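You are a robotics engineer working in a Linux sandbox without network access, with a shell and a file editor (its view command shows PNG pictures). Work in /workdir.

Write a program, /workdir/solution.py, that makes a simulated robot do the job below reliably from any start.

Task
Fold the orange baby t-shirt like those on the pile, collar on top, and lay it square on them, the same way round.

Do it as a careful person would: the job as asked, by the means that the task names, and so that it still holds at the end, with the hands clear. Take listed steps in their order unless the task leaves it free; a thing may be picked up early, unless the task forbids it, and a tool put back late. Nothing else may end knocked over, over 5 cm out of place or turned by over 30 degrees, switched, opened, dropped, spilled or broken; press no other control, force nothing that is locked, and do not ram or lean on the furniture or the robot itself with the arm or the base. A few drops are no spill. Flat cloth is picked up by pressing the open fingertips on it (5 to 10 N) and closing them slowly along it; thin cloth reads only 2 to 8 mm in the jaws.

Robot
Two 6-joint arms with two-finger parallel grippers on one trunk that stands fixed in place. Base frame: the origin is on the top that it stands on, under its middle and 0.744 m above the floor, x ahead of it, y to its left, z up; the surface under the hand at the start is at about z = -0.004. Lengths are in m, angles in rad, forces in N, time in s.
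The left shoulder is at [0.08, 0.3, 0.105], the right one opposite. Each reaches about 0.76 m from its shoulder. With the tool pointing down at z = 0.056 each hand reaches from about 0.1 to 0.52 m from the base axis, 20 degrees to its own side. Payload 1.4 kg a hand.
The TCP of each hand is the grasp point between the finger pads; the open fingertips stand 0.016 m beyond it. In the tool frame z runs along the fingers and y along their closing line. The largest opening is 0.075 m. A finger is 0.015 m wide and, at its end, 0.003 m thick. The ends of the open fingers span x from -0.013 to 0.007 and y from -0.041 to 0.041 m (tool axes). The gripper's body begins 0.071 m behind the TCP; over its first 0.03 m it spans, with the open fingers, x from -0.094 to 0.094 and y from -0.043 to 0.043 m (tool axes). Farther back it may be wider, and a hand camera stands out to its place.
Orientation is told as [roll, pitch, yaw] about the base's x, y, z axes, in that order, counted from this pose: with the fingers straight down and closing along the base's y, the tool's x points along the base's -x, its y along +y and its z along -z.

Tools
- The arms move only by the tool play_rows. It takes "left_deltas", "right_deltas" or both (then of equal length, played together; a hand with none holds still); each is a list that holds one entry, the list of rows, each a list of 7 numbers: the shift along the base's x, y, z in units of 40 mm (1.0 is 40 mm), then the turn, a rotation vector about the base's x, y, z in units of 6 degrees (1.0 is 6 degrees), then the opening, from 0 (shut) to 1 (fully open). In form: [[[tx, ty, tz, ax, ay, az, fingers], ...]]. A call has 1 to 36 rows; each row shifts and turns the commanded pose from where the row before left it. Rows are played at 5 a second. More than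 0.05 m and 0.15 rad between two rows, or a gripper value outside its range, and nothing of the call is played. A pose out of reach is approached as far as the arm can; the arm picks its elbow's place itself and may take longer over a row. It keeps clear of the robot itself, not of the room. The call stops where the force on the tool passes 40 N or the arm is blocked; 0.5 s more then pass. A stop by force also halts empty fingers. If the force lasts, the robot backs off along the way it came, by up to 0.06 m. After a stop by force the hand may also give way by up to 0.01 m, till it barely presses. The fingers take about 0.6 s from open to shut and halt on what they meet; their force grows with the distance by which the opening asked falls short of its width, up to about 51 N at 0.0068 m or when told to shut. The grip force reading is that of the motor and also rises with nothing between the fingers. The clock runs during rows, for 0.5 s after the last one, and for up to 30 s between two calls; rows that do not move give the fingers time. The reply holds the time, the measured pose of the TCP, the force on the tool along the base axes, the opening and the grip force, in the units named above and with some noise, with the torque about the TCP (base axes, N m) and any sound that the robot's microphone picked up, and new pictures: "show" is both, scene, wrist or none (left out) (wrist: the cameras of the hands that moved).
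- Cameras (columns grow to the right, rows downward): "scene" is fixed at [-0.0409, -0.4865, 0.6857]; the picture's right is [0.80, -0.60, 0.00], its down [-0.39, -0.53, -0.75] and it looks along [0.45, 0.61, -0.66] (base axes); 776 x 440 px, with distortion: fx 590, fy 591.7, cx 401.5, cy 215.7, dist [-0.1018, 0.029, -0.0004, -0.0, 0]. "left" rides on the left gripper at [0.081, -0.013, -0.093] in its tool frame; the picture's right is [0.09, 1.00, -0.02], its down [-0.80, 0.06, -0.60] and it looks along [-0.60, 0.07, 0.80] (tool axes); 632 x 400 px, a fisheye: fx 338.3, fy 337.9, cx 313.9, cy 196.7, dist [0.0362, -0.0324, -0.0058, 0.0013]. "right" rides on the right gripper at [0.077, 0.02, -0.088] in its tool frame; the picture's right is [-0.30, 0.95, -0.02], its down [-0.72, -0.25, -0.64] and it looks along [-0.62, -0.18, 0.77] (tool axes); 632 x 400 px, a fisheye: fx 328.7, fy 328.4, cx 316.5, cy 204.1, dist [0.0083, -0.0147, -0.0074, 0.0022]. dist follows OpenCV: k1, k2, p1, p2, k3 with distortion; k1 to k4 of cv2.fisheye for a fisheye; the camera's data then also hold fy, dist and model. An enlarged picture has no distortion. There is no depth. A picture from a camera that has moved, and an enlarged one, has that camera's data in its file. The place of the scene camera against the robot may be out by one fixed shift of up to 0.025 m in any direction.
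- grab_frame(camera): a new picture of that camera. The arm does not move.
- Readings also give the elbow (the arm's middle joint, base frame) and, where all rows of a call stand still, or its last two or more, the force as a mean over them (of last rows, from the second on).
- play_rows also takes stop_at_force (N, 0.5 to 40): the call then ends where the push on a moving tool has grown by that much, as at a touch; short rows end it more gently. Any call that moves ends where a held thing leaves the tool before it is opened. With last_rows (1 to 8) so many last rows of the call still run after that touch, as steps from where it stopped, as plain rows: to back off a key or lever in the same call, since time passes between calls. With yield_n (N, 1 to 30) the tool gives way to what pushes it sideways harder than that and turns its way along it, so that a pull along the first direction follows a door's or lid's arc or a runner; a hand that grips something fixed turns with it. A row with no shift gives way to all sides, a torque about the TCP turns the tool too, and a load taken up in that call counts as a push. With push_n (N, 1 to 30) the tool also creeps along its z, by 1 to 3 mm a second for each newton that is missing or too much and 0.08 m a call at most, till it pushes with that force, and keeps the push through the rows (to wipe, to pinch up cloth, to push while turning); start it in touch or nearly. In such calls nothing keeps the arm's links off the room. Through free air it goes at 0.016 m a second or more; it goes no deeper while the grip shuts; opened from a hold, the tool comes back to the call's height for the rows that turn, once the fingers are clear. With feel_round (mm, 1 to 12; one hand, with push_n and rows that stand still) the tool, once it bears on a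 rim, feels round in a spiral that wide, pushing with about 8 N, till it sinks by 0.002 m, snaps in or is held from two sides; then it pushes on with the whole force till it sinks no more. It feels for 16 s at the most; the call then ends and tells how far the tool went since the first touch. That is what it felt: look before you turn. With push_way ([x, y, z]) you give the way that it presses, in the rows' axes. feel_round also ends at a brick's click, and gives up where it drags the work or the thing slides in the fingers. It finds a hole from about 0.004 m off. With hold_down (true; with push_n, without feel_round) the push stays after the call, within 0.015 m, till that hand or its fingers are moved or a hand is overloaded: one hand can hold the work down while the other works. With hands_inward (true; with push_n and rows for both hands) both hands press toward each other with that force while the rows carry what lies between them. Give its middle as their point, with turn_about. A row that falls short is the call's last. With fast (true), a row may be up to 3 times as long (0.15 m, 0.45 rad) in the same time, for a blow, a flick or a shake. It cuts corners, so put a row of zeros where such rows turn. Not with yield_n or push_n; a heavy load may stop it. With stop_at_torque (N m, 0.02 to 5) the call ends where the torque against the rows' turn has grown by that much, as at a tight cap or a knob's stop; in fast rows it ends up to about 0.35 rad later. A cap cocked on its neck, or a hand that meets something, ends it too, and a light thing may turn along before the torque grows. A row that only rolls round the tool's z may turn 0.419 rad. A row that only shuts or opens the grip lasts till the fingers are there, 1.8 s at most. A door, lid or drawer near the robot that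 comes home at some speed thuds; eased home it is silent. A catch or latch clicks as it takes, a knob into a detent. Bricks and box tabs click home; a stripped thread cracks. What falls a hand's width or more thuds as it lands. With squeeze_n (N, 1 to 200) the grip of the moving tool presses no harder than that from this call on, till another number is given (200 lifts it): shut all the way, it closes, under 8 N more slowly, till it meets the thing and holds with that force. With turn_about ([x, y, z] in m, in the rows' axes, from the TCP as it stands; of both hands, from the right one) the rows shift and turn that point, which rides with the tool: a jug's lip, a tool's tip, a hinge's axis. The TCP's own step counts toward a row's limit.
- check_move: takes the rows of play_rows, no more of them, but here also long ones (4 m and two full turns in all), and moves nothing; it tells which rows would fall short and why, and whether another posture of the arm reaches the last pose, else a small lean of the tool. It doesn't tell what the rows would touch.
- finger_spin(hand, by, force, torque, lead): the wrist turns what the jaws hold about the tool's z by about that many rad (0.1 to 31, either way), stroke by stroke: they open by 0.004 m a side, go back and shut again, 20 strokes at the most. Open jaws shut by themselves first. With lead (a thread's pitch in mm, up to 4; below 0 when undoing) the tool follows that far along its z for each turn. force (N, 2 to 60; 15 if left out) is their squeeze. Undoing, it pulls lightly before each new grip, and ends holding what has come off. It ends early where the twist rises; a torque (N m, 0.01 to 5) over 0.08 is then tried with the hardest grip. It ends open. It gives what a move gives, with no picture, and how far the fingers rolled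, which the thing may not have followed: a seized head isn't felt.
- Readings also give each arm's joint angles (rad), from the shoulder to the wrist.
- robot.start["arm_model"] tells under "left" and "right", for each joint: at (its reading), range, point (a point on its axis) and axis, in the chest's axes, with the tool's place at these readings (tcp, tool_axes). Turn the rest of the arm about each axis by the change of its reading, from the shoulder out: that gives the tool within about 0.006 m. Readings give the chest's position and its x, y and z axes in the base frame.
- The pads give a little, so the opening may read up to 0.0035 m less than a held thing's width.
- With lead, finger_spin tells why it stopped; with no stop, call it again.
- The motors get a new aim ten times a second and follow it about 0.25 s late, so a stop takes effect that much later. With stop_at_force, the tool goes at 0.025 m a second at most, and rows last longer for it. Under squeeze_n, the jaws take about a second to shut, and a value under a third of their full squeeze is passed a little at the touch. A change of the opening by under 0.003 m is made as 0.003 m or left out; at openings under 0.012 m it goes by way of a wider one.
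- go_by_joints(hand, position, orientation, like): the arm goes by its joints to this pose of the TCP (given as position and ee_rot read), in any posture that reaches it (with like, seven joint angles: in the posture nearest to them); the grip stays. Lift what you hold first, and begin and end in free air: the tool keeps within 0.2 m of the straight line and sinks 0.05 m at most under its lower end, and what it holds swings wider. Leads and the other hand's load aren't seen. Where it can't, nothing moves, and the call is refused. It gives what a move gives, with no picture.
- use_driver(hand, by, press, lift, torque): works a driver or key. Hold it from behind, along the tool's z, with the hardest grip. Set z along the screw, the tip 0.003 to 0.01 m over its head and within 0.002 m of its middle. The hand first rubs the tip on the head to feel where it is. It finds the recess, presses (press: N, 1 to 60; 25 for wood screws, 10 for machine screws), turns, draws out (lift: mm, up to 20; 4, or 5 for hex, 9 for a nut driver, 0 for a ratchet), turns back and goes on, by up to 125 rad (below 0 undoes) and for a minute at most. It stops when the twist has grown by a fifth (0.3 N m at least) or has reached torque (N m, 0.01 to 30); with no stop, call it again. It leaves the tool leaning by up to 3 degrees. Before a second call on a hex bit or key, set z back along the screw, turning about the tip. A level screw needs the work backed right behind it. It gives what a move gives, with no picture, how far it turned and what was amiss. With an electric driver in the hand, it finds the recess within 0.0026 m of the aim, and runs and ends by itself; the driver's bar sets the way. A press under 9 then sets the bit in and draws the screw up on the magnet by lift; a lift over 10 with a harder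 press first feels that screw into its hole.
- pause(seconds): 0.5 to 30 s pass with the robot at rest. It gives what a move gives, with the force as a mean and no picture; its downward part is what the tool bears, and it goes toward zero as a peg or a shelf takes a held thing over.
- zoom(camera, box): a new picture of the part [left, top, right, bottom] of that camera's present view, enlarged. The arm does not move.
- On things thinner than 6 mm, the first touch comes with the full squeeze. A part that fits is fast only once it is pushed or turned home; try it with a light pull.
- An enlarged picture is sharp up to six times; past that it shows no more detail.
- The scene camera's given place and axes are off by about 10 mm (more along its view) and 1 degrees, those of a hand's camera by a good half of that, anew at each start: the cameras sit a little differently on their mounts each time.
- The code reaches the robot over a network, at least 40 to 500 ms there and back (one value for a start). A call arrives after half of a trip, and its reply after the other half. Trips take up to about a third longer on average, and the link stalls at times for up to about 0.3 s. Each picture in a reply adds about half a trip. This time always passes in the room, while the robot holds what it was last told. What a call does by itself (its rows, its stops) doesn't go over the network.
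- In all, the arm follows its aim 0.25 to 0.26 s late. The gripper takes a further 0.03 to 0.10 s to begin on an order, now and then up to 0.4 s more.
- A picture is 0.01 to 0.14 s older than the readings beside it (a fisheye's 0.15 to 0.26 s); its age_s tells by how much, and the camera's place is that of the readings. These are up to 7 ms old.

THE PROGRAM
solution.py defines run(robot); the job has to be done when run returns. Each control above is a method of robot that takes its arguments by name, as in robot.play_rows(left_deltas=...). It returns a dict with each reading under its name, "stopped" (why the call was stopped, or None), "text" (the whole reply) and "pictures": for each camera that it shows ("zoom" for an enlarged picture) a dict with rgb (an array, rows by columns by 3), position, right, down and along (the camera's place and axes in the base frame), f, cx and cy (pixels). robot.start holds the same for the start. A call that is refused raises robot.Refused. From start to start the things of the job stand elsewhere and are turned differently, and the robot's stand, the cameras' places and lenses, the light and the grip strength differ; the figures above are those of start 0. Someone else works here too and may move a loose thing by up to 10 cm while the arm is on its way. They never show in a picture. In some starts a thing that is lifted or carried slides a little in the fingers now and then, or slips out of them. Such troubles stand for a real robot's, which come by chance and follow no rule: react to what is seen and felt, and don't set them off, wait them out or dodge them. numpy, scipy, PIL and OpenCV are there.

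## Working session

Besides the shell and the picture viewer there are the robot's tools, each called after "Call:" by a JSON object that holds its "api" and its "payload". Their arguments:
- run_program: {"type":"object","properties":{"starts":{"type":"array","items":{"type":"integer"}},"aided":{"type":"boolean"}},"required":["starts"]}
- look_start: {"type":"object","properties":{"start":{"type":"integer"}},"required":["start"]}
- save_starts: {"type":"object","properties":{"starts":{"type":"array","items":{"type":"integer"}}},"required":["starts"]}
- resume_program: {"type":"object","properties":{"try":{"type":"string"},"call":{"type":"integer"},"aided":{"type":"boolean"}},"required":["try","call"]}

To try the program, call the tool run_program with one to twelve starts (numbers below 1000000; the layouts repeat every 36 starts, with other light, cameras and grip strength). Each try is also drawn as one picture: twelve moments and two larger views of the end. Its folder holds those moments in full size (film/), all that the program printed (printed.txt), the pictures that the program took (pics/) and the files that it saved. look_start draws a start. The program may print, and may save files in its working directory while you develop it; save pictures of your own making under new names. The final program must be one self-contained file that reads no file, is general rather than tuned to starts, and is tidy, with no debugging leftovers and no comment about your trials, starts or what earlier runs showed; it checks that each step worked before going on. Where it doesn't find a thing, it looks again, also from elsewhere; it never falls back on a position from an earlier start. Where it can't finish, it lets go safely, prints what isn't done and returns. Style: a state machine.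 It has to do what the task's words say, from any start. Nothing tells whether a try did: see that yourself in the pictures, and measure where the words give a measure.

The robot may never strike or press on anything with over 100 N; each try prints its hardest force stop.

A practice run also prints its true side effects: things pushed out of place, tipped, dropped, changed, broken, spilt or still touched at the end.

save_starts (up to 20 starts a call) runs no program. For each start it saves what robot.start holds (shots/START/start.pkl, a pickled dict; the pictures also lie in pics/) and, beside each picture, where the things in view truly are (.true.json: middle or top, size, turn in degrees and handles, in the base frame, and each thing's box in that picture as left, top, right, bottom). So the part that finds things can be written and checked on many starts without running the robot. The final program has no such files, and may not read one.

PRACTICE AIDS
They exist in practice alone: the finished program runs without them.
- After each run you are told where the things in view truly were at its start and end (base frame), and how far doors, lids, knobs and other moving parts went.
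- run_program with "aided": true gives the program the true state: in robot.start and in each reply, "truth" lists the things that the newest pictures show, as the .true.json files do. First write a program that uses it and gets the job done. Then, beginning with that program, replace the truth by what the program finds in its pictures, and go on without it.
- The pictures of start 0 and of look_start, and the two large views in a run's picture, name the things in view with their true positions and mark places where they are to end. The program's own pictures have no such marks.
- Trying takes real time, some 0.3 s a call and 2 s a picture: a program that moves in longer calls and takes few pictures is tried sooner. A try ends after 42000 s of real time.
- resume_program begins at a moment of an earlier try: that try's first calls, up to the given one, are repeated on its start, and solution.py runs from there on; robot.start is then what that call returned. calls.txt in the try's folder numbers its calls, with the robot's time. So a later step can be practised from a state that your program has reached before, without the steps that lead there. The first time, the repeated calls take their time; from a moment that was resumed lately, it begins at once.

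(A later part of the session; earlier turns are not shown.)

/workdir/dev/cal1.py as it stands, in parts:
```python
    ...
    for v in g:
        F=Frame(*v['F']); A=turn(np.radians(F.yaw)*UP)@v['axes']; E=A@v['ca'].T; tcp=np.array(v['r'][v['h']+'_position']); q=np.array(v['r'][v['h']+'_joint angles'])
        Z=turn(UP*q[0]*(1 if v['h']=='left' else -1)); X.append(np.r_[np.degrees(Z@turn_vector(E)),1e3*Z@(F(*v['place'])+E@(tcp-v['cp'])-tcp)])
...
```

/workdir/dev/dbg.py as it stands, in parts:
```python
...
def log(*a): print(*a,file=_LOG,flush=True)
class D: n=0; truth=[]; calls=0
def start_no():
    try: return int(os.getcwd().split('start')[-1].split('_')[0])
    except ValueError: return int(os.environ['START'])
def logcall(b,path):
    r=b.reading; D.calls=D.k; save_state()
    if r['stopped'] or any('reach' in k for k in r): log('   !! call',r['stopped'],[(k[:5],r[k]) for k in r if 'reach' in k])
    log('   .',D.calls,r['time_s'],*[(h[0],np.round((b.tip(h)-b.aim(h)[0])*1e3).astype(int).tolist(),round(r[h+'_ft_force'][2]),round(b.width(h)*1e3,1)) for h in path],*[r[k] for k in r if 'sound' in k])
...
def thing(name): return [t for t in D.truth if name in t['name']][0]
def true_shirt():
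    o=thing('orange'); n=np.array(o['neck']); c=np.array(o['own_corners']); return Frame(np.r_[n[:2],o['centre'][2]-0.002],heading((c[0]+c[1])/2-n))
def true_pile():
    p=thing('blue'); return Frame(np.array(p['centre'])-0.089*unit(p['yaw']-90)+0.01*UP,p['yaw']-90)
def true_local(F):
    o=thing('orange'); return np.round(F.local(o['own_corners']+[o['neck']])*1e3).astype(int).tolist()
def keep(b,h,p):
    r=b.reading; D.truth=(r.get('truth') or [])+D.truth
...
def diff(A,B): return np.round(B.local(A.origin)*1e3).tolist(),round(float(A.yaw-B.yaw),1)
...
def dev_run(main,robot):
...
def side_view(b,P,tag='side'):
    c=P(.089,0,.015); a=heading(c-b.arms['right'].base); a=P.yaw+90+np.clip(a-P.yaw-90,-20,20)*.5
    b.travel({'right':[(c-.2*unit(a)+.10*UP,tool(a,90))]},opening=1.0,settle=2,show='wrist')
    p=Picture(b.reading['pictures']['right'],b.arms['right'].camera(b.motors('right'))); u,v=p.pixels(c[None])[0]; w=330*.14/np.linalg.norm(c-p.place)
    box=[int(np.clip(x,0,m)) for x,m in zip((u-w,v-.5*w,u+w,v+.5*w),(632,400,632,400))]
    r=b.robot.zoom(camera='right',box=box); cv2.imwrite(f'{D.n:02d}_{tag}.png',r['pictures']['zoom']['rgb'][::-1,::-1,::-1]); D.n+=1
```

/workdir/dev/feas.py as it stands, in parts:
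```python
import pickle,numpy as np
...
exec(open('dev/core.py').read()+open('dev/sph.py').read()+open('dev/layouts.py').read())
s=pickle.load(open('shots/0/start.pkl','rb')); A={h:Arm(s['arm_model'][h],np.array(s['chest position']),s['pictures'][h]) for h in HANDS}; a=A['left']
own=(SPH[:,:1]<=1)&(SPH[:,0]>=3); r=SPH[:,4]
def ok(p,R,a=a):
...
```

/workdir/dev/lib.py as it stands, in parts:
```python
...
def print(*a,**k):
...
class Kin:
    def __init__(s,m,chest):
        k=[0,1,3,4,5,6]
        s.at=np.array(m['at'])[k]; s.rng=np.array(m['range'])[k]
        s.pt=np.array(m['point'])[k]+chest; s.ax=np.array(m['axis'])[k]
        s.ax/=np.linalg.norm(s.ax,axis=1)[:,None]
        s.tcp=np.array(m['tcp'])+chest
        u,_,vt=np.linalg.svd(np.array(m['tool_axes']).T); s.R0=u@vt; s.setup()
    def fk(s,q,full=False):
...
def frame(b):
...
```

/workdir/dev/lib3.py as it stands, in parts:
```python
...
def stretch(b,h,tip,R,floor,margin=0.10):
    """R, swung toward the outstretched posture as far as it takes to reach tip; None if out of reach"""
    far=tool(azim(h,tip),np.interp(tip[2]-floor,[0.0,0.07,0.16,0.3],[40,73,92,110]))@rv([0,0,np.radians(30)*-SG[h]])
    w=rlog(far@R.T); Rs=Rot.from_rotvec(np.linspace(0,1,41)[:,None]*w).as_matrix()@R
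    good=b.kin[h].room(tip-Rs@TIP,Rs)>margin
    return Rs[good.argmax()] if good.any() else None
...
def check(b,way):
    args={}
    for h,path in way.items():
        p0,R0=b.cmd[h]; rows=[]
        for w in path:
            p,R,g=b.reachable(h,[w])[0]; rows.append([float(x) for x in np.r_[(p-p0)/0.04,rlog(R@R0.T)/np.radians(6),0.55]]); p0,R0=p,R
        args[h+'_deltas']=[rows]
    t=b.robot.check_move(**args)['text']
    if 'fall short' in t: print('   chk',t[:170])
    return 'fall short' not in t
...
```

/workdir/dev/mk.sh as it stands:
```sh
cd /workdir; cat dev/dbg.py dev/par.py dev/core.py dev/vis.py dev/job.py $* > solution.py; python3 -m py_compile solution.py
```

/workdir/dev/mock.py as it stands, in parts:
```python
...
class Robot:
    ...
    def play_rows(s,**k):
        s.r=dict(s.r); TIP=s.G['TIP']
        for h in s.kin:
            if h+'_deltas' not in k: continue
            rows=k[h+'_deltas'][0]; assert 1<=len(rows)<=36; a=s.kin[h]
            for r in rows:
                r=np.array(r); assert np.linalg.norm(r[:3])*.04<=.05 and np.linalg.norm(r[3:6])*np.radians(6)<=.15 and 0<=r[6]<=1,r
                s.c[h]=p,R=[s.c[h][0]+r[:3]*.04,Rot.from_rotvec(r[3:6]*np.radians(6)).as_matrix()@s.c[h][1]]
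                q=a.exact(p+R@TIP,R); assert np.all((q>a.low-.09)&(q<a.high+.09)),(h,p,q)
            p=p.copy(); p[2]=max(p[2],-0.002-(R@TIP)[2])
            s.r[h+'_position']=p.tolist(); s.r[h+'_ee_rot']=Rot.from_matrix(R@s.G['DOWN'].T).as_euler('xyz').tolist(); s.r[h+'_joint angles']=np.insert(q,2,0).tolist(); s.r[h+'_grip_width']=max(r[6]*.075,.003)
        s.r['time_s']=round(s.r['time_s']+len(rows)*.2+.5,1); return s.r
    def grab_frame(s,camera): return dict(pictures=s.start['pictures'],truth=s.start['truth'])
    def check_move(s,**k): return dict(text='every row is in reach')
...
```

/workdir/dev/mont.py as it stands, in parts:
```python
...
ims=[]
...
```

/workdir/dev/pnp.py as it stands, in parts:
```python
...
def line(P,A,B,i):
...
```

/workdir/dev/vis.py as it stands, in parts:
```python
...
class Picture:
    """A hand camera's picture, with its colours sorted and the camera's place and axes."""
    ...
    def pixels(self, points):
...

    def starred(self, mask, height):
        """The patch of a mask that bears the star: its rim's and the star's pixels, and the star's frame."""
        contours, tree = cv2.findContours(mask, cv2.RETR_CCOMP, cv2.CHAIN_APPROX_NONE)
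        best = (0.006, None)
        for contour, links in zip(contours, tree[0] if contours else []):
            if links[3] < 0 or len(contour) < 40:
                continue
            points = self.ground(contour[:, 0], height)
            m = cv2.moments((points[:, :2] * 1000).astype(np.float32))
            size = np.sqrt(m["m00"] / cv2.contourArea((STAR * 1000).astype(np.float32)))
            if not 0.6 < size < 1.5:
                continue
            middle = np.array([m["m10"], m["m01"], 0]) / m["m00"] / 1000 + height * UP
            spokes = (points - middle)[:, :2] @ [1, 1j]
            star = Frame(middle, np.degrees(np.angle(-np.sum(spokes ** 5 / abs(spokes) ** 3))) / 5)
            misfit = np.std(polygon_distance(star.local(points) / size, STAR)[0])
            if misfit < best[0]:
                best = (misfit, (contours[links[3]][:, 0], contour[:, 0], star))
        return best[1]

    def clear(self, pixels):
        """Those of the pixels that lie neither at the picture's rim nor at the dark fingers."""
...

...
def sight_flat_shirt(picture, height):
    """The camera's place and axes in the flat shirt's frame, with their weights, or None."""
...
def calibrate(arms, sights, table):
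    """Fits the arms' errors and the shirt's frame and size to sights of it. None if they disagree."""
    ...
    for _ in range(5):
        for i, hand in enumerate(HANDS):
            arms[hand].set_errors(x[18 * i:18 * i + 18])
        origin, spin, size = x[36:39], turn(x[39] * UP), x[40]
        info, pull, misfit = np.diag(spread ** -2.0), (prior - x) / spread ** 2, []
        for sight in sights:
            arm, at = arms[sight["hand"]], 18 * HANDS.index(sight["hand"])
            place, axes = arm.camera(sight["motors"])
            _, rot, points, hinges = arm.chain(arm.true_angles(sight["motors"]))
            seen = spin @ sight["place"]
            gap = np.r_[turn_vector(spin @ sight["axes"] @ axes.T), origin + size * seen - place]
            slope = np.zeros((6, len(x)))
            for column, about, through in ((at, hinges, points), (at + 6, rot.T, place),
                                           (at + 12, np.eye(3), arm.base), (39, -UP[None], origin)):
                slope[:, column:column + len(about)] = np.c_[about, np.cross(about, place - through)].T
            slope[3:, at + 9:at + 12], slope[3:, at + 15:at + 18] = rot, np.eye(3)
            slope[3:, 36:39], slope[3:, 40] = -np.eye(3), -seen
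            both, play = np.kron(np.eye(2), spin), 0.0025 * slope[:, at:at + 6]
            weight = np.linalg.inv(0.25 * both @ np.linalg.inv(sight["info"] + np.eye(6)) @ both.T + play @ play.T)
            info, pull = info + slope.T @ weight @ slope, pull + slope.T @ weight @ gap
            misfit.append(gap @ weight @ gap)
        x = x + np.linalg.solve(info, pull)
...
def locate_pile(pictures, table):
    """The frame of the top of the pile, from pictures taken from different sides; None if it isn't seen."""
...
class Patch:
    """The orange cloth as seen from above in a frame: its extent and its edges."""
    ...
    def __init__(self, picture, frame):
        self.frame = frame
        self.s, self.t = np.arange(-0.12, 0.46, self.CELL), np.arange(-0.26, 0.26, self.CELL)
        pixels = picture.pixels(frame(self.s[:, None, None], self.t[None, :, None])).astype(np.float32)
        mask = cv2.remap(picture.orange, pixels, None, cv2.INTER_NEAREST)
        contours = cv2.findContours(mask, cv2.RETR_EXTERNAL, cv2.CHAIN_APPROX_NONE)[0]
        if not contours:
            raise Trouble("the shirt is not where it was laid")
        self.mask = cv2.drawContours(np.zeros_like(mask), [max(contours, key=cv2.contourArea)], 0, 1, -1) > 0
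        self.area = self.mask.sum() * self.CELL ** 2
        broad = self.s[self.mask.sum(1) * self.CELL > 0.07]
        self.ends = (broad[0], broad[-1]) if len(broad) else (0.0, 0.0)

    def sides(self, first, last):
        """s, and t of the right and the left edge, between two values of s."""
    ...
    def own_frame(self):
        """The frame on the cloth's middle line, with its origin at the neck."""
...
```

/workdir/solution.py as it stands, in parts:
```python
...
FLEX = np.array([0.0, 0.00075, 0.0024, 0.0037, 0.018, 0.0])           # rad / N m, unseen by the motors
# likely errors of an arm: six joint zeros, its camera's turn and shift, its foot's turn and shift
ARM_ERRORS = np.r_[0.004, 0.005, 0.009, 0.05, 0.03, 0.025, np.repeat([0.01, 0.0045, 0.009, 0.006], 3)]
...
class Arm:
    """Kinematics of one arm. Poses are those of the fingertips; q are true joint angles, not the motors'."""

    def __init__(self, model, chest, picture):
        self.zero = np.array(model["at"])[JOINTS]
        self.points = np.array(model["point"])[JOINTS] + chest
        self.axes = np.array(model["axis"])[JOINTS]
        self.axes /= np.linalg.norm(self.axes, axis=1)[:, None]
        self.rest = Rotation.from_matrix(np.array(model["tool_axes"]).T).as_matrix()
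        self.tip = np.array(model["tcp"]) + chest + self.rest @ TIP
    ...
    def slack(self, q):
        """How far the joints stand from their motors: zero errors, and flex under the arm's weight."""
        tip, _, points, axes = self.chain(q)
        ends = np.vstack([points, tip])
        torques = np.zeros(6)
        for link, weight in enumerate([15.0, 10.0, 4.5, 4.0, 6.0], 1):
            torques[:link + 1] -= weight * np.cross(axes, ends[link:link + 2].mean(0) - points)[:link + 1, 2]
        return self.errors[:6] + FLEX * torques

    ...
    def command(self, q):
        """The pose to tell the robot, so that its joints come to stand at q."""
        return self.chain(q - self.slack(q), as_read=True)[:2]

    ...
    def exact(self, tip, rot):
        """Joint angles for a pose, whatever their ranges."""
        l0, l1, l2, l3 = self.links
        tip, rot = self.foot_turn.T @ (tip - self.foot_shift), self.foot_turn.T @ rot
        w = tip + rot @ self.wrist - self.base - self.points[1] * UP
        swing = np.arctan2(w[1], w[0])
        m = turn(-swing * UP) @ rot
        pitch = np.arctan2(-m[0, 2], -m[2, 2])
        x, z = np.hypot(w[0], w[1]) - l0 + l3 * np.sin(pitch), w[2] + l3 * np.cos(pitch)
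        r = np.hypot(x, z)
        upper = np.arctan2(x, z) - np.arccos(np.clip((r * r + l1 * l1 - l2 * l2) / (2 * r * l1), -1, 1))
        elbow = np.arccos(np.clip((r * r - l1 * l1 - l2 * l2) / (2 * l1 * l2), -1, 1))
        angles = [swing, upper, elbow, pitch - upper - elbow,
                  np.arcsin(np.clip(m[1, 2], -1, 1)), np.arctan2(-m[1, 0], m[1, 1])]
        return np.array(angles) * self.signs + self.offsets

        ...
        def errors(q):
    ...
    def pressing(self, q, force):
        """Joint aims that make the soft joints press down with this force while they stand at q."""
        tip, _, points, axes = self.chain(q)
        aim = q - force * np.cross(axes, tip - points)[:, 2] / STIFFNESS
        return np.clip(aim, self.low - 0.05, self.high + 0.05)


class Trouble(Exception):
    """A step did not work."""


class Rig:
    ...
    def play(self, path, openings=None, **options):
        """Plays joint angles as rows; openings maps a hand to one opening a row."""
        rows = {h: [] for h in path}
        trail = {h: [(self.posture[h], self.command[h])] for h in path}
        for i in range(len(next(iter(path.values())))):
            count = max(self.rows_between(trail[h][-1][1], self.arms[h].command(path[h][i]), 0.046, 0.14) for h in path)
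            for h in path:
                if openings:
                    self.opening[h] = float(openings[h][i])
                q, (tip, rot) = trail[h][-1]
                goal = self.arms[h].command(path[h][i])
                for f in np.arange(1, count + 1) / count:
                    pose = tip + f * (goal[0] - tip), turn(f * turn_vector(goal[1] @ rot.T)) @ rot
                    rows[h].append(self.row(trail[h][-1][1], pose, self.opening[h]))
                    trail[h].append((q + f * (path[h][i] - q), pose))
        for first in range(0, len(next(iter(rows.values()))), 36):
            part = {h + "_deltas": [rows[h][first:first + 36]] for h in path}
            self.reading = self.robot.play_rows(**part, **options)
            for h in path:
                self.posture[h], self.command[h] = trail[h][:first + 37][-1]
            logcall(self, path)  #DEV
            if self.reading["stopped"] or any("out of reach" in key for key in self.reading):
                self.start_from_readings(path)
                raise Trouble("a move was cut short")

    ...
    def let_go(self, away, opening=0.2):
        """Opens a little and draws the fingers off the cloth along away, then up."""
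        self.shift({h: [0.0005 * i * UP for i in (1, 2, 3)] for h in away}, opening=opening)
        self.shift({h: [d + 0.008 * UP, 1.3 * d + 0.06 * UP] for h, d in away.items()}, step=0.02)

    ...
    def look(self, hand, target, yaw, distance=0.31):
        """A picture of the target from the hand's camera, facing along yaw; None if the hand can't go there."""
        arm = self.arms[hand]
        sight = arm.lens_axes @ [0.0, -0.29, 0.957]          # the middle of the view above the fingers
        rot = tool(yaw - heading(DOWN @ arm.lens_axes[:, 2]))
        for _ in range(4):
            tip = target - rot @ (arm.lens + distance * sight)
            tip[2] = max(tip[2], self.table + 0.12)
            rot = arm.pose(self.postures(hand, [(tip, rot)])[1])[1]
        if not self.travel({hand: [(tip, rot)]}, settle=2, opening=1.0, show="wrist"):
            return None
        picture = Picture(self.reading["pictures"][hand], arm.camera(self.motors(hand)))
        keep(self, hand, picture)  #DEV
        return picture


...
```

```bash
cd /workdir && cp -r dev dev_v1 && cat > dev/core.py <<'EOF'
import functools

import cv2
import numpy as np
from scipy.optimize import least_squares
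from scipy.spatial.transform import Rotation

HANDS = ("left", "right")
SIDE = {"left": 1, "right": -1}
UP = np.array([0.0, 0.0, 1.0])
DOWN = np.diag([-1.0, 1.0, -1.0])                # tool axes with the fingers straight down


class Trouble(Exception):
    """A step did not work."""


# ---------------------------------------------------------------- geometry

def turn(vector):
    return cv2.Rodrigues(np.asarray(vector, float))[0]


def turn_vector(matrix):
    return Rotation.from_matrix(matrix).as_rotvec()


def unit(degrees):
    return np.array([np.cos(np.radians(degrees)), np.sin(np.radians(degrees)), 0.0])


def heading(vector):
    return np.degrees(np.arctan2(vector[1], vector[0]))


def tool(yaw, tilt=0.0):
    """Tool axes: turned by yaw, then tilted so that the fingers point toward that heading (degrees)."""
    return turn(np.radians(tilt) * unit(yaw - 90)) @ turn(np.radians(yaw) * UP) @ DOWN


def camera_pose(data):
    axes = Rotation.from_matrix(np.array([data["right"], data["down"], data["along"]]).T).as_matrix()
    return np.array(data["position"], float), axes


class Frame:
    """A level frame on a garment: s runs from the collar down the front, t across it to the left."""

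    def __init__(self, origin, yaw):
        self.origin, self.yaw = np.array(origin, float), yaw
        self.u, self.v = unit(yaw), unit(yaw + 90)

    def __call__(self, s, t, z=0.0):
        return self.origin + s * self.u + t * self.v + z * UP

    def local(self, points):
        return (np.asarray(points) - self.origin) @ np.array([self.u, self.v, UP]).T

    def toward(self, other, share):
        return Frame(self.origin + share * (other.origin - self.origin), self.yaw + share * (other.yaw - self.yaw))


# ---------------------------------------------------------------- the arms

JOINTS = [0, 1, 3, 4, 5, 6]                      # the readings that belong to real joints
TIP = np.array([-0.003, 0.0, 0.016])             # fingertips, in the tool frame
CORNERS = np.array([[0.1, 0.0, -0.075], [0.1, 0.0, -0.11], [-0.094, 0.043, -0.071], [-0.094, -0.043, -0.071]])
STIFFNESS = np.array([80.0, 80.0, 70.0, 10.0, 10.0, 10.0])            # N m / rad
FLEX = np.array([0.0, 0.00075, 0.0024, 0.0037, 0.018, 0.0])           # rad / N m, unseen by the motors
# Likely errors of an arm: six joint zeros, its camera's turn and shift, its foot's turn and shift.
ARM_ERRORS = np.r_[0.004, 0.005, 0.009, 0.05, 0.03, 0.025, np.repeat([0.01, 0.0045, 0.009, 0.006], 3)]
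# An arm as balls (link; x, y, z from its foot and radius in mm): upper arm upright, forearm level, fingers down.
BALLS = np.array([
    [0, 20, 0, 40, 65], [0, 20, 0, 100, 60], [1, 20, 0, 160, 45], [1, 20, 0, 210, 40], [1, 20, 0, 260, 42],
    [1, 20, 0, 310, 47], [1, 15, 0, 370, 60], [2, 50, 0, 410, 65], [2, 125, 0, 410, 40], [2, 175, 0, 400, 35],
    [2, 225, 0, 380, 40], [2, 268, 0, 370, 50], [3, 310, 0, 345, 25], [3, 347, 0, 298, 42], [4, 265, 0, 295, 33],
    [5, 268, 0, 245, 32], [5, 245, 30, 205, 25], [5, 245, -30, 205, 25], [5, 305, 30, 205, 25],
    [5, 305, -30, 205, 25], [5, 255, 0, 170, 28], [5, 232, 0, 135, 14], [5, 200, 0, 252, 12], [5, 150, 0, 228, 28]])
POST = np.array([[20, 70], [70, 42]] + [[z, 18] for z in range(110, 520, 30)]) / 1000    # the trunk: z and radius
LINK = BALLS[:, 0]
RADII = np.r_[BALLS[:, 4] / 1000, BALLS[:, 4] / 1000, POST[:, 1]]
_OWNER, _LINK = np.repeat([0, 1, 2], [len(BALLS), len(BALLS), len(POST)]), np.r_[LINK, LINK, [0] * len(POST)]
PAIRS = np.where((_OWNER[:, None] < _OWNER) | (_OWNER[:, None] == _OWNER) & (_LINK[:, None] < 2) & (_LINK > 2))
CLEARANCE = 0.015


class Arm:
    """Kinematics of one arm. Poses are those of the fingertips; q are true joint angles, not the motors'."""

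    def __init__(self, model, chest, picture):
        self.zero = np.array(model["at"])[JOINTS]
        self.points = np.array(model["point"])[JOINTS] + chest
        self.axes = np.array(model["axis"])[JOINTS]
        self.axes /= np.linalg.norm(self.axes, axis=1)[:, None]
        self.rest = Rotation.from_matrix(np.array(model["tool_axes"]).T).as_matrix()
        self.tip = np.array(model["tcp"]) + chest + self.rest @ TIP
        self.foot = self.points[0] * [1, 1, 0]
        self.balls = self.foot + BALLS[:, 1:4] / 1000
        p, a = self.points, self.axes
        wrist = p[4] + a[4] * np.linalg.solve(np.array([a[4], -a[5], np.cross(a[4], a[5])]).T, p[5] - p[4])[0]
        self.wrist = self.rest.T @ (wrist - self.tip)
        self.links = [np.hypot(*(p[1] - p[0])[:2])] + [
            np.linalg.norm(np.cross(d, a[1])) for d in (p[2] - p[1], p[3] - p[2], wrist - p[3])]
        self.signs = np.sign([a[0, 2], 1, 1, 1, a[4, 0], a[5, 2]])
        place, axes = camera_pose(picture)
        self.lens, self.lens_axes = self.rest.T @ (place - self.tip), self.rest.T @ axes
        self.balls[-1, 1] += self.lens[1]
        self.ranges = np.array(model["range"])[JOINTS].T + [[0.06], [-0.06]]
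        self.offsets = np.zeros(6)
        self.set_errors(np.zeros(18))
        self.offsets = self.zero - self.exact(self.tip, self.rest)
        self.ranges[0, 2] = self.offsets[2] + 0.25           # the elbow stays a little bent
        self.set_errors(np.zeros(18))
        square = self.offsets + np.radians([0, 0, 90, -90, 0, 0])
        (self.tip, self.rest, self.points, self.axes, _), self.zero = self.chain(square), square

    def set_errors(self, errors):
        self.errors = errors
        self.low, self.high = self.ranges + errors[:6]
        self.foot_turn = turn(errors[12:15])
        self.foot_shift = self.foot + errors[15:18] - self.foot_turn @ self.foot

    def chain(self, q, as_read=False):
        """Fingertips, tool axes, each joint's point and axis, and the middles of the balls."""
        rot, shift = (np.eye(3), np.zeros(3)) if as_read else (self.foot_turn, self.foot_shift)
        points, axes, balls = [], [], []
        for link, (point, axis, angle) in enumerate(zip(self.points, self.axes, q - self.zero)):
            points.append(rot @ point + shift)
            axes.append(rot @ axis)
            rot = rot @ turn(axis * angle)
            shift = points[-1] - rot @ point
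            balls.append(self.balls[LINK == link] @ rot.T + shift)
        return rot @ self.tip + shift, rot @ self.rest, np.array(points), np.array(axes), np.vstack(balls)

    def pose(self, q):
        return self.chain(q)[:2]

    def slack(self, q):
        """How far the joints stand from their motors: zero errors, and flex under the arm's weight."""
        tip, _, points, axes, _ = self.chain(q)
        ends = np.vstack([points, tip])
        torques = np.zeros(6)
        for link, weight in enumerate([15.0, 10.0, 4.5, 4.0, 6.0], 1):
            torques[:link + 1] -= weight * np.cross(axes, ends[link:link + 2].mean(0) - points)[:link + 1, 2]
        return self.errors[:6] + FLEX * torques

    def true_angles(self, motors):
        return motors + self.slack(motors)

    def command(self, q):
        """The pose to tell the robot, so that its joints come to stand at q."""
        return self.chain(q - self.slack(q), as_read=True)[:2]

    def camera(self, motors):
        tip, rot = self.pose(self.true_angles(motors))
        return tip + rot @ (self.lens + self.errors[9:12]), rot @ turn(self.errors[6:9]) @ self.lens_axes

    def exact(self, tip, rot):
        """Joint angles for a pose, whatever their ranges."""
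        l0, l1, l2, l3 = self.links
        tip, rot = self.foot_turn.T @ (tip - self.foot_shift), self.foot_turn.T @ rot
        w = tip + rot @ self.wrist - self.foot - self.points[1] * UP
        swing = np.arctan2(w[1], w[0])
        m = turn(-swing * UP) @ rot
        pitch = np.arctan2(-m[0, 2], -m[2, 2])
        x, z = np.hypot(w[0], w[1]) - l0 + l3 * np.sin(pitch), w[2] + l3 * np.cos(pitch)
        r = np.hypot(x, z)
        upper = np.arctan2(x, z) - np.arccos(np.clip((r * r + l1 * l1 - l2 * l2) / (2 * r * l1), -1, 1))
        elbow = np.arccos(np.clip((r * r - l1 * l1 - l2 * l2) / (2 * l1 * l2), -1, 1))
        angles = [swing, upper, elbow, pitch - upper - elbow,
                  np.arcsin(np.clip(m[1, 2], -1, 1)), np.arctan2(-m[1, 0], m[1, 1])]
        return np.array(angles) * self.signs + self.offsets

    def misfit(self, q, goal, line, floor):
        """Weighted errors of q against a goal pose, each followed by its slopes. line: a tool direction to favour."""
        tip, rot, points, axes, _ = self.chain(q)

        def term(weight, point, error):
            return weight * np.c_[error, np.cross(axes, point - points).T]

        direction, weights = line
        wrist = tip + rot @ self.wrist
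        outward = unit(heading(wrist - self.foot))
        limits = [outward @ term(20, wrist, wrist - self.foot - 0.07 * outward)]
        limits += [UP @ term(100, corner, corner - min(floor, goal[0][2]) - 0.006)
                   for corner in tip + (CORNERS - TIP) @ rot.T]
        return np.vstack([term(150, tip, tip - goal[0]), 0.3 * np.c_[turn_vector(rot @ goal[1].T), axes.T],
                          np.diag(weights) @ np.c_[(rot - goal[1]) @ direction, np.cross(axes, rot @ direction).T],
                          [limit * (limit[0] < 0) for limit in limits]])

    def body(self, q):
        """The balls' middles as the robot reckons them, and their slopes."""
        _, _, points, axes, balls = self.chain(q - self.errors[:6], as_read=True)
        return balls, np.cross(axes, balls[:, None] - points) * (np.arange(6) <= LINK[:, None])[..., None]

    def pressing(self, q, force):
        """Joint aims that make the soft joints press down with this force while they stand at q."""
        tip, _, points, axes, _ = self.chain(q)
        aim = q - force * np.cross(axes, tip - points)[:, 2] / STIFFNESS
        return np.clip(aim, self.low - 0.02, self.high + 0.02)


ANY_WAY = (UP, [0, 0, 0])
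LEVEL_JAWS = (np.array([0.0, 1.0, 0.0]), [0.3, 0.3, 5])


class Rig:
    """Moves the hands. A goal maps hands to (fingertips, tool axes); a posture maps hands to joint angles."""

    def __init__(self, robot):
        self.robot, self.reading = robot, robot.start
        chest = np.array(robot.start["chest position"])
        self.arms = {h: Arm(robot.start["arm_model"][h], chest, robot.start["pictures"][h]) for h in HANDS}
        self.posture, self.command = {}, {}
        self.start_from_readings(HANDS)
        self.opening = {h: 1.0 for h in HANDS}
        self.line = {h: ANY_WAY for h in HANDS}
        self.table = -0.004

    def start_from_readings(self, hands):
        for h in hands:
            rot = Rotation.from_euler("xyz", self.reading[h + "_ee_rot"]).as_matrix() @ DOWN
            self.command[h] = np.array(self.reading[h + "_position"]) + rot @ TIP, rot
            self.posture[h] = self.arms[h].true_angles(self.motors(h))

    def motors(self, hand):
        return np.array(self.reading[hand + "_joint angles"])[JOINTS]

    def aim(self, hand):
        return self.arms[hand].pose(self.posture[hand])

    def tip(self, hand):
        return self.arms[hand].pose(self.arms[hand].true_angles(self.motors(hand)))[0]

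    def width(self, hand):
        return self.reading[hand + "_grip_width"]

    def crowding(self, posture):
        """By how much the closest pairs of balls fall short of their clearance, each followed by its slopes."""
        (left, left_slopes), (right, right_slopes) = (self.arms[h].body(posture[h]) for h in HANDS)
        middles = np.vstack([left, right, POST[:, :1] * UP])
        slopes = np.zeros((len(middles), 12, 3))
        slopes[:len(left), :6], slopes[len(left):2 * len(left), 6:] = left_slopes, right_slopes
        a, b = PAIRS
        lengths = np.linalg.norm(middles[a] - middles[b], axis=1)
        gaps = lengths - RADII[a] - RADII[b] - CLEARANCE
        return np.array([np.r_[gaps[i], (slopes[a[i]] - slopes[b[i]]) @ (middles[a[i]] - middles[b[i]]) / lengths[i]]
                         * (gaps[i] < 0) for i in np.argsort(gaps)[:6]])

    def solve(self, goal, near):
        """The posture that puts the fingertips at the goal, the tools as near to its axes as the room allows."""
        moving = np.repeat([h in goal for h in HANDS], 6)
        hands = [h for h in HANDS if h in goal]
        low, high, first, exact = (np.concatenate(part) for part in zip(*[
            (self.arms[h].low, self.arms[h].high, near[h], self.arms[h].exact(*goal[h])) for h in hands]))

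        def posture(x):
            return dict(near, **dict(zip(hands, np.reshape(x, (-1, 6)))))

        @functools.lru_cache(1)
        def terms(*x):
            qs = posture(x)
            rows = [40 * self.crowding(qs)[:, np.r_[True, moving]]]
            for i, h in enumerate(hands):
                own = self.arms[h].misfit(qs[h], goal[h], self.line[h], self.table)
                rows.append(np.c_[own[:, 0], own[:, 1:] @ np.eye(6, len(x), 6 * i)])
            return np.vstack(rows + [0.03 * np.c_[x - first, np.eye(len(x))]])

        if np.all((exact > low) & (exact < high)) and abs(terms(*exact)[:-len(exact), 0]).max() < 0.1:
            return posture(exact)
        return posture(least_squares(lambda x: terms(*x)[:, 0], np.clip(first, low + 0.01, high - 0.01),
                                     lambda x: terms(*x)[:, 1:], (low, high), ftol=1e-4, max_nfev=120).x)

    def postures(self, goals):
        """The present posture, and one for each of the goals in turn."""
        postures = [dict(self.posture)]
        for goal in goals:
            postures.append(self.solve(goal, postures[-1]))
        return postures

    def plan(self, goals, step=0.04):
        """Postures, row by row, that take the fingertips along straight lines."""
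        knots, path = self.postures(goals), []
        for goal, before, after in zip(goals, knots, knots[1:]):
            ends = {h: (self.arms[h].pose(before[h]), self.arms[h].pose(after[h])) for h in goal}
            count = max(self.rows_between(a, b, step, 0.13) for a, b in ends.values())
            for f in np.arange(1, count) / count:
                between = {h: before[h] + f * (after[h] - before[h]) for h in HANDS}
                path.append(self.solve({h: (a[0] + f * (b[0] - a[0]), self.arms[h].pose(between[h])[1])
                                        for h, (a, b) in ends.items()}, path[-1] if path else before))
            path.append(after)
        return path

    @staticmethod
    def rows_between(a, b, step, angle):
        far = max(np.linalg.norm(b[0] - a[0]) / step, np.linalg.norm(turn_vector(b[1] @ a[1].T)) / angle)
        return max(1, int(np.ceil(far)))

    def commands(self, posture):
        return {h: self.arms[h].command(posture[h]) for h in HANDS}

    def rows(self, path, openings):
        """The arguments that make the robot go through the postures."""
        poses = [self.command] + [self.commands(posture) for posture in path]
        return {h + "_deltas": [[np.r_[(b[h][0] - a[h][0] - (b[h][1] - a[h][1]) @ TIP) / 0.04,
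                                       turn_vector(b[h][1] @ a[h][1].T) / np.radians(6), opening[h]].tolist()
                                 for a, b, opening in zip(poses, poses[1:], openings)]] for h in HANDS}

    def free(self, path):
        """Whether the robot can go through the postures without meeting itself."""
        picks = [path[i] for i in np.unique(np.linspace(0, len(path) - 1, 36).round().astype(int))]
        text = self.robot.check_move(**self.rows(picks, [self.opening] * len(picks)))["text"]
        if "fall short" in text: log('   chk', text[:170].replace('\n', ' '))  #DEV
        return "fall short" not in text

    def play(self, path, openings=None, **options):
        """Goes through the postures, with one change of the openings for each; passes over rows that fall short."""
        todo, short_rows = [], 0
        for posture, opening in zip(path, openings or [{}] * len(path)):
            self.opening = dict(self.opening, **opening)
            todo.append((dict(self.posture, **posture), self.opening))
        while todo:
            part, last, poses = [], self.posture, self.command
            while todo and len(part) < 36:
                posture, opening = todo[0]
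                if max(self.rows_between(poses[h], pose, 0.046, 0.142) for h, pose in self.commands(posture).items()) > 1:
                    todo.insert(0, ({h: (last[h] + posture[h]) / 2 for h in HANDS}, opening))
                else:
                    part.append(todo.pop(0))
                    last, poses = posture, self.commands(posture)
            self.reading = self.robot.play_rows(**self.rows(*zip(*part)), **options)
            short = {key.split()[0]: int(re.search(r"\d+", text).group())
                     for key, text in self.reading.items() if "out of reach" in key}
            done = min(short.values(), default=len(part))
            self.posture, self.command = dict(part[done - 1][0]), self.commands(part[done - 1][0])
            self.start_from_readings(HANDS if self.reading["stopped"] else short)
            logcall(self, HANDS)  #DEV
            todo, short_rows = part[done:] + todo, short_rows + bool(short)
            if self.reading["stopped"] or short_rows > 8:
                raise Trouble("a move was cut short")

    def move(self, goals, step=0.04, settle=0, opening=None, careful=False, **options):
        path = self.plan(goals, step)
        if careful and not self.free(path):
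            return False
        path += path[-1:] * settle
        self.play(path, None if opening is None else [{h: opening for h in goals[-1]}] * len(path), **options)
        return True

    def travel(self, goal, **options):
        """Goes through free air, if the way is clear."""
        return self.move([{h: (np.array(tip, float), rot) for h, (tip, rot) in goal.items()}], careful=True, **options)

    def shift(self, hands, offsets, **options):
        """Moves the hands through offsets from their present aims."""
        self.move([{h: (self.aim(h)[0] + offset, self.aim(h)[1]) for h in hands} for offset in offsets], **options)

    def pinch(self, hand, spot, rot, opening, force, yielding=()):
        """Presses the open fingertips on the cloth, shuts them slowly and eases off; a yielding hand leans away."""
        arm = self.arms[hand]
        others = {h: self.aim(h) for h in yielding}

        def over(point, height):
            return self.solve({hand: (point + height * UP, rot)}, self.posture)[hand]

        path = self.plan([dict(others, **{hand: (spot + height * UP, rot)}) for height in (0.06, 0.02)])
        self.play(path + path[-1:], [{hand: opening}] * (len(path) + 1))
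        aim = spot + 0.7 * (spot - self.tip(hand)) * [1, 1, 0]
        touch = over(aim, 0)
        self.play([{hand: over(aim, 0.01)}] + [{hand: arm.pressing(touch, f * force)} for f in (0, 0.25, 0.5, 0.7, 0.7)])
        aim[2] = self.tip(hand)[2]
        touch = over(aim, 0)
        closing = np.r_[opening, np.linspace(opening, 0, 6), 0]
        self.play([{hand: arm.pressing(touch, force + 0.2 * (i % 2))} for i in range(len(closing))],
                  [{hand: value} for value in closing])
        log('shut', hand, self.width(hand), np.round((self.tip(hand) - spot) * 1e3), np.degrees(turn_vector(rot.T @ arm.pose(arm.true_angles(self.motors(hand)))[1])).round())  #DEV
        self.play([{hand: arm.pressing(touch, force / 2)}, {hand: over(aim, 0.008)}])
        return self.width(hand)

    def let_go(self, hands, away, opening=0.2):
        """Opens a little and draws the fingers off the cloth along away, then up."""
        self.shift(hands, [0.0005 * i * UP for i in (1, 2, 3)], opening=opening)
        self.shift(hands, [away + 0.008 * UP, 1.3 * away + 0.06 * UP], step=0.02)

    def picture(self, hand):
        self.reading = dict(self.reading, **self.robot.grab_frame(camera=hand))
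        picture = Picture(self.reading["pictures"][hand], self.arms[hand].camera(self.motors(hand)))
        keep(self, hand, picture)  #DEV
        return picture

    def look(self, hand, target, yaw, distance=0.31):
        """A picture of the target from the hand's camera, facing along yaw; None if the hand can't go there."""
        arm = self.arms[hand]
        sight = arm.lens_axes @ [0.0, -0.29, 0.957]          # the middle of the view above the fingers
        rot = tool(yaw - heading(DOWN @ arm.lens_axes[:, 2]))
        for _ in range(4):
            tip = target - rot @ (arm.lens + distance * sight)
            tip[2] = max(tip[2], self.table + 0.12)
            rot = arm.pose(self.solve({hand: (tip, rot)}, self.posture)[hand])[1]
        return self.picture(hand) if self.travel({hand: (tip, rot)}, settle=2, opening=1.0) else None
EOF
sed -i 's/^import functools$/import functools\nimport re/' dev/core.py; grep -h '!!' runs/028*/log.txt | head -3 | cut -c1-100; python3 - <<'EOF'
import pickle
S=pickle.load(open('/workdir/runs/028_start15/states.pkl','rb')); r=S[max(S)][0]['rig']['reading']; print([k for k in r]); print(r['text'][:200])
EOF
python3 dev/mont.py dev/m.png 3 560 runs/028_start16/0[012]_v_right.png runs/028_start12/*_pile_left.png
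```

```text
   !! call None [('right', 'row 4 (row 4: the arm would meet the other arm; short by 0.01 m and 0.03
   !! call None [('left ', 'row 26 (row 26: the arm would meet the other arm; short by 0.012 m and 0
   !! call None [('left ', 'row 9 (row 9: joint 6 at its end (1 is at the shoulder); short by 0.01 m
['stopped', 'text', 'time_s', 'left_position', 'left_ee_rot', 'left_ft_force', 'left_moment', 'left_grip_width', 'left_grasp_force', 'left_joint angles', 'left_elbow', 'right_position', 'right_ee_rot', 'right_ft_force', 'right_moment', 'right_grip_width', 'right_grasp_force', 'right_joint angles', 'right_elbow', 'right hand out of reach, approached as far as the arm can', "right joints allow a turn about the tool's z of", 'chest position', 'chest axes', 'truth']
time_s: 62.9
left_position: [0.2313, -0.1067, 0.0187]
left_ee_rot: [-0.543, 0.126, 0.408]
left_ft_force: [1.6, -1.5, 0.5]
left_moment: [0.05, 0.04, 0.04]
left_grip_width: 0.0035
left_grasp_force: 16.1
```

View /workdir/dev/m.png

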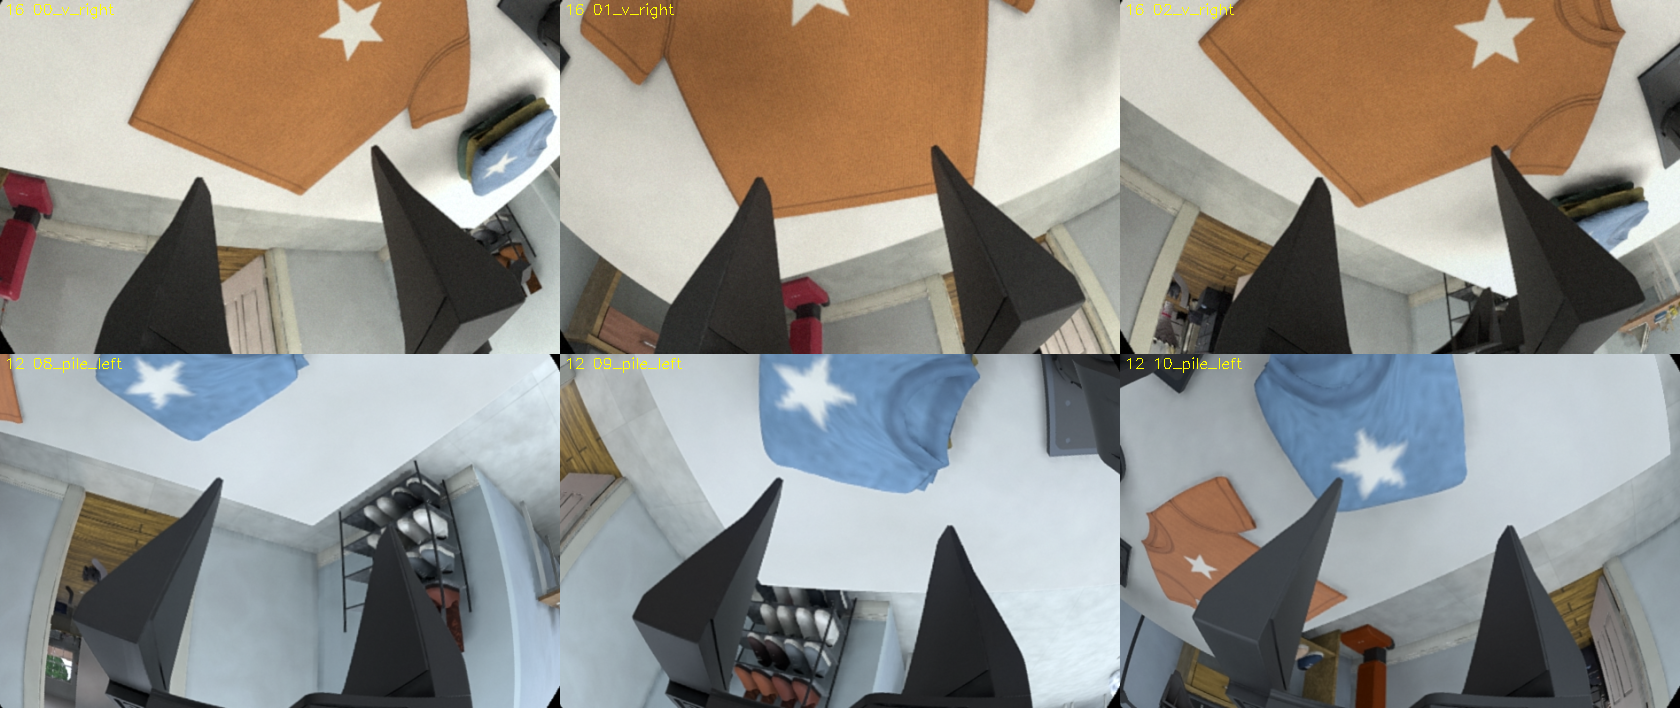

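```bash
cd /workdir && python3 - <<'EOF'
s=open('dev/vis.py').read()
s=s.replace("arm.base","arm.foot").replace("_, rot, points, hinges = arm.chain(","_, rot, points, hinges, _ = arm.chain(")
s=s.replace('''    def starred(self''','''    def sample(self, mask, points):
        """The values of a mask at a grid of points; 0 outside the picture."""
        return cv2.remap(mask, self.pixels(points).astype(np.float32), None, cv2.INTER_NEAREST)

    def middle(self, mask, height):
        """The middle of the mask's largest patch within the hands' reach, or None."""
        x, y = np.mgrid[0.04:0.7:0.005, -0.45:0.75:0.005]
        points = np.dstack([x, y, np.full_like(x, height)])
        count, labels, stats, _ = cv2.connectedComponentsWithStats(self.sample(mask, points))
        if count < 2 or stats[1:, 4].max() < 60:
            return None
        return points[labels == 1 + stats[1:, 4].argmax()].mean(0)

    def starred(self''')
s=s.replace('''        pixels = picture.pixels(frame(self.s[:, None, None], self.t[None, :, None])).astype(np.float32)
        mask = cv2.remap(picture.orange, pixels, None, cv2.INTER_NEAREST)
''','''        mask = picture.sample(picture.orange, frame(self.s[:, None, None], self.t[None, :, None]))
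''')
open('dev/vis.py','w').write(s)
s=open('dev/core.py').read()
s=s.replace("[0.0, -0.29, 0.957]","[0.0, -0.22, 0.975]")
open('dev/core.py','w').write(s)
s=open('dev/dbg.py').read()
s=s.replace("b.arms['right'].base","b.arms['right'].foot").replace("{'right':[(c-.2*unit(a)+.10*UP,tool(a,90))]}","{'right':(c-.2*unit(a)+.10*UP,tool(a,90))}").replace(",show='wrist')",")")
s=s.replace("p=Picture(b.reading['pictures']['right'],b.arms['right'].camera(b.motors('right')))","p=b.picture('right')")
open('dev/dbg.py','w').write(s)
EOF
cat > dev/job.py <<'EOF'


# ---------------------------------------------------------------- the job

SIDE_GRIP = {"left": (0.026, -PAR['g'][0]), "right": (PAR['sh'], -PAR['g'][1])}   # where the hands take the right side fold
SIDE_HOLD = {"left": (0.022, PAR['w'][0]), "right": (0.328, PAR['w'][1])}   # their s as they hold it, and the strip's half width there
STRIP_PLACE = (0.16, 0.075, -22)                 # where the strip is laid: x and y of its neck, and its heading
HALF_GRIP = (PAR['sm'], PAR['T'])                # where the left hand takes the half fold
HALF_HOLD = PAR['sf']                            # s on the pile at which it puts that down
EDGE_TILT = -PAR['tilt']                         # lays the fingers' long edges along the fold
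ALONG_FOLD = (tool(0, EDGE_TILT)[0], [2, 2, 2])
PILE_HEIGHT = 0.055


def half_hold(frame, s, z, lean=0.0, skew=0.0):
    """The goal of the left hand that holds the half fold over a frame."""
    rot = turn(np.radians(skew) * unit(frame.yaw + skew)) @ turn(np.radians(-lean) * unit(frame.yaw + skew + 90))
    return {"left": (frame(s, HALF_GRIP[1], z), rot @ tool(frame.yaw + skew - 90, EDGE_TILT))}


class Job:
    def __init__(self, robot):
        self.rig = Rig(robot)
        self.shirt = self.strip = self.pile = None
        D.job = self  #DEV

    def park(self, hand):
        self.rig.travel({hand: ([0.33, 0.3 * SIDE[hand], 0.15], tool(0, 10))})

    def survey(self):
        rig, sights = self.rig, []
        star = np.array([0.26, 0.04, rig.table])
        for hand in HANDS[::-1]:
            for yaw, distance in ((-25, 0.33), (25, 0.25), (-50, 0.28), (-110, 0.25)):
                picture = rig.look(hand, star, yaw * SIDE[hand], distance)
                sight = picture and sight_flat_shirt(picture, rig.table)
                if sight and sight["fit"] > 0.8:
                    sights.append(dict(sight, hand=hand, motors=rig.motors(hand)))
                    star = picture.starred(picture.orange, rig.table)[2].origin
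                else: log('no sight', hand, yaw, sight and sight['fit'])  #DEV
            if hand == "right":
                self.park(hand)
        self.shirt, self.size = calibrate(rig.arms, sights, rig.table)
        for h in HANDS:
            rig.posture[h] = rig.posture[h] + rig.arms[h].errors[:6]
        self.shirt.origin[2] -= 0.002
        rig.table = self.shirt.origin[2]
        if D.truth: log('shirt', diff(self.shirt, true_shirt()))  #DEV
        return self.find_pile

    def find_pile(self):
        rig = self.rig
        D.tag = 'pile'  #DEV
        top = rig.table + PILE_HEIGHT
        for x, y in ((0.30, 0.40), (0.2, 0.55), (0.48, 0.3)):
            middle = np.array([x, y, top])
            pictures = []
            for side in (0, 60, -60, 20, -30):
                pictures.append(rig.look("left", middle, heading(middle - rig.arms["left"].foot) + side, 0.27))
                middle = pictures[-1].middle(pictures[-1].blue, top) if pictures[-1] else middle
                if middle is None:
                    break
                self.pile = locate_pile(pictures[1:], rig.table)
                if self.pile:
                    if D.truth: log('pile', diff(self.pile, true_pile()))  #DEV
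                    return self.fold_sides
        raise Trouble("the pile was not found")

    def fold_sides(self):
        rig, shirt = self.rig, self.shirt
        lay = Frame([*STRIP_PLACE[:2], rig.table], STRIP_PLACE[2])
        rig.travel({"left": ([0.25, 0.18, 0.14], tool(-10, 10)), "right": ([0.44, -0.34, 0.10], tool(0, 10))})
        for hand, yielding in (("left", ()), ("right", ("left",))):
            rig.line[hand] = LEVEL_JAWS
            rig.pinch(hand, shirt(*SIDE_GRIP[hand]), tool(shirt.yaw), 0.55, 8, yielding)
            rig.line[hand] = ANY_WAY
        rig.move([{h: (frame(s, t, z), tool(frame.yaw)) for h, (s, _) in SIDE_HOLD.items()} for frame, t, z in (
            (shirt.toward(lay, 0.5), -0.05, 0.11), (lay, 0, 0.25), (lay, -0.07, 0.315))], step=0.025, settle=2)
        ways = {h: ((0.07, 0.21 + w), (-w - 0.005, 2 * w - 0.005), (0.04 - w, 2 * w - 0.035), (w - 0.04, 0.04), (w - 0.005, 0.012))
                for h, (_, w) in SIDE_HOLD.items()}
        rig.move([{h: (lay(s, -ways[h][i][0], ways[h][i][1]), tool(lay.yaw)) for h, (s, _) in SIDE_HOLD.items()}
                  for i in range(5)], step=0.02)
        rig.let_go(HANDS, -0.015 * lay.v)
        self.strip = lay
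        return self.check_strip

    def check_strip(self):
        rig, lay = self.rig, self.strip
        D.tag = 'strip'  #DEV
        rig.travel({"right": (lay(0.3, -0.2, 0.14), tool(lay.yaw + 100, 60))})
        patch = Patch(rig.look("left", lay(0.17, 0), lay.yaw - 90), Frame(lay(0, 0, 0.005), lay.yaw))
        self.strip = patch.own_frame()
        self.strip.origin[2] = rig.table
        s, right, left = patch.sides(patch.ends[0] + 0.03, patch.ends[1] - 0.02)
        log('strip', np.round(patch.ends, 3), np.round((left - right)[::20] * 1e3), diff(self.strip, lay), D.truth and true_local(self.strip))  #DEV
        return self.stack

    def stack(self):
        rig, strip, pile = self.rig, self.strip, self.pile
        rig.line["left"] = ALONG_FOLD
        rig.pinch("left", *half_hold(strip, HALF_GRIP[0], 0)["left"], PAR['op'], PAR['F'])
        return self.carry

    def carry(self):
        rig, strip, pile = self.rig, self.strip, self.pile
        lifted = Frame(strip(HALF_GRIP[0], 0, pile.origin[2] - rig.table), strip.yaw)
        over = Frame(pile(0.1, 0), pile.yaw)
        rig.move([half_hold(strip, HALF_GRIP[0], 0.1)] + [half_hold(lifted.toward(over, f), 0, 0.185) for f in np.linspace(0, 1, 6)]
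                 + [half_hold(pile, s, 0.185) for s in (0.05, 0, PAR['lay'][0][0])], step=0.025, settle=2)
        D.tag = 'over'; rig.picture('left'); log('hang', D.truth and true_local(Frame(rig.tip('left') - HALF_GRIP[1] * pile.v, pile.yaw)))  #DEV
        return self.lay

    def lay(self):
        rig, pile = self.rig, self.pile
        goals = [half_hold(pile, s, z) for s, z in PAR['lay']] + [half_hold(pile, HALF_HOLD, 0.022)]
        log('dev', [(round(np.linalg.norm(p[0] - g['left'][0]) * 1e3), *np.degrees(Frame([0, 0, 0], pile.yaw).local(turn_vector(p[1] @ g['left'][1].T))).round().astype(int).tolist()) for g, p in zip(goals, [rig.arms['left'].pose(q['left']) for q in rig.postures(goals)[1:]])])  #DEV
        rig.move(goals, step=0.02)
        D.tag = 'laid'; rig.picture('left')  #DEV
        return self.release

    def release(self):
        rig, pile = self.rig, self.pile
        rig.shift(["left"], [0.0005 * i * UP for i in (1, 2, 3)], opening=0.35)
        rig.shift(["left"], [0.02 * pile.u + 0.012 * UP, 0.05 * pile.u + 0.02 * UP, 0.07 * pile.u + 0.08 * UP], step=0.015)
        rig.line["left"] = ANY_WAY
        return self.check_stack

    def check_stack(self):
        rig, pile = self.rig, self.pile
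        D.tag = 'end'  #DEV
        facing = heading(pile(0.089, 0) - rig.arms["left"].foot)
        for d in (60, -60):
            rig.look("left", pile(0.089, 0, 0.015), facing + d, 0.29)
        side_view(rig, pile)  #DEV
        if D.truth: log('end', true_local(true_pile()), 'top', round(thing('orange')['top_z'] - true_pile().origin[2], 3), 'mid', np.round(true_pile().local(thing('orange')['centre']) * 1e3), 'blue', diff(true_pile(), D.pile0))  #DEV
        return None


def main(robot):
    state = Job(robot).survey
    while state:
        state = state()
EOF
cat > dev/par.py <<'EOF'
PAR=dict(g=(.078,.064),sh=.314,w=(.075,.069),T=.035,tilt=39,op=.8,F=14,sf=.143,sm=.165,lay=((-.025,.135),(.035,.115),(.10,.06)))
PAR.update({}.get(start_no(),{}))
def run(robot): dev_run(main,robot)
EOF
bash dev/mk.sh
```

```text
(no output)
```

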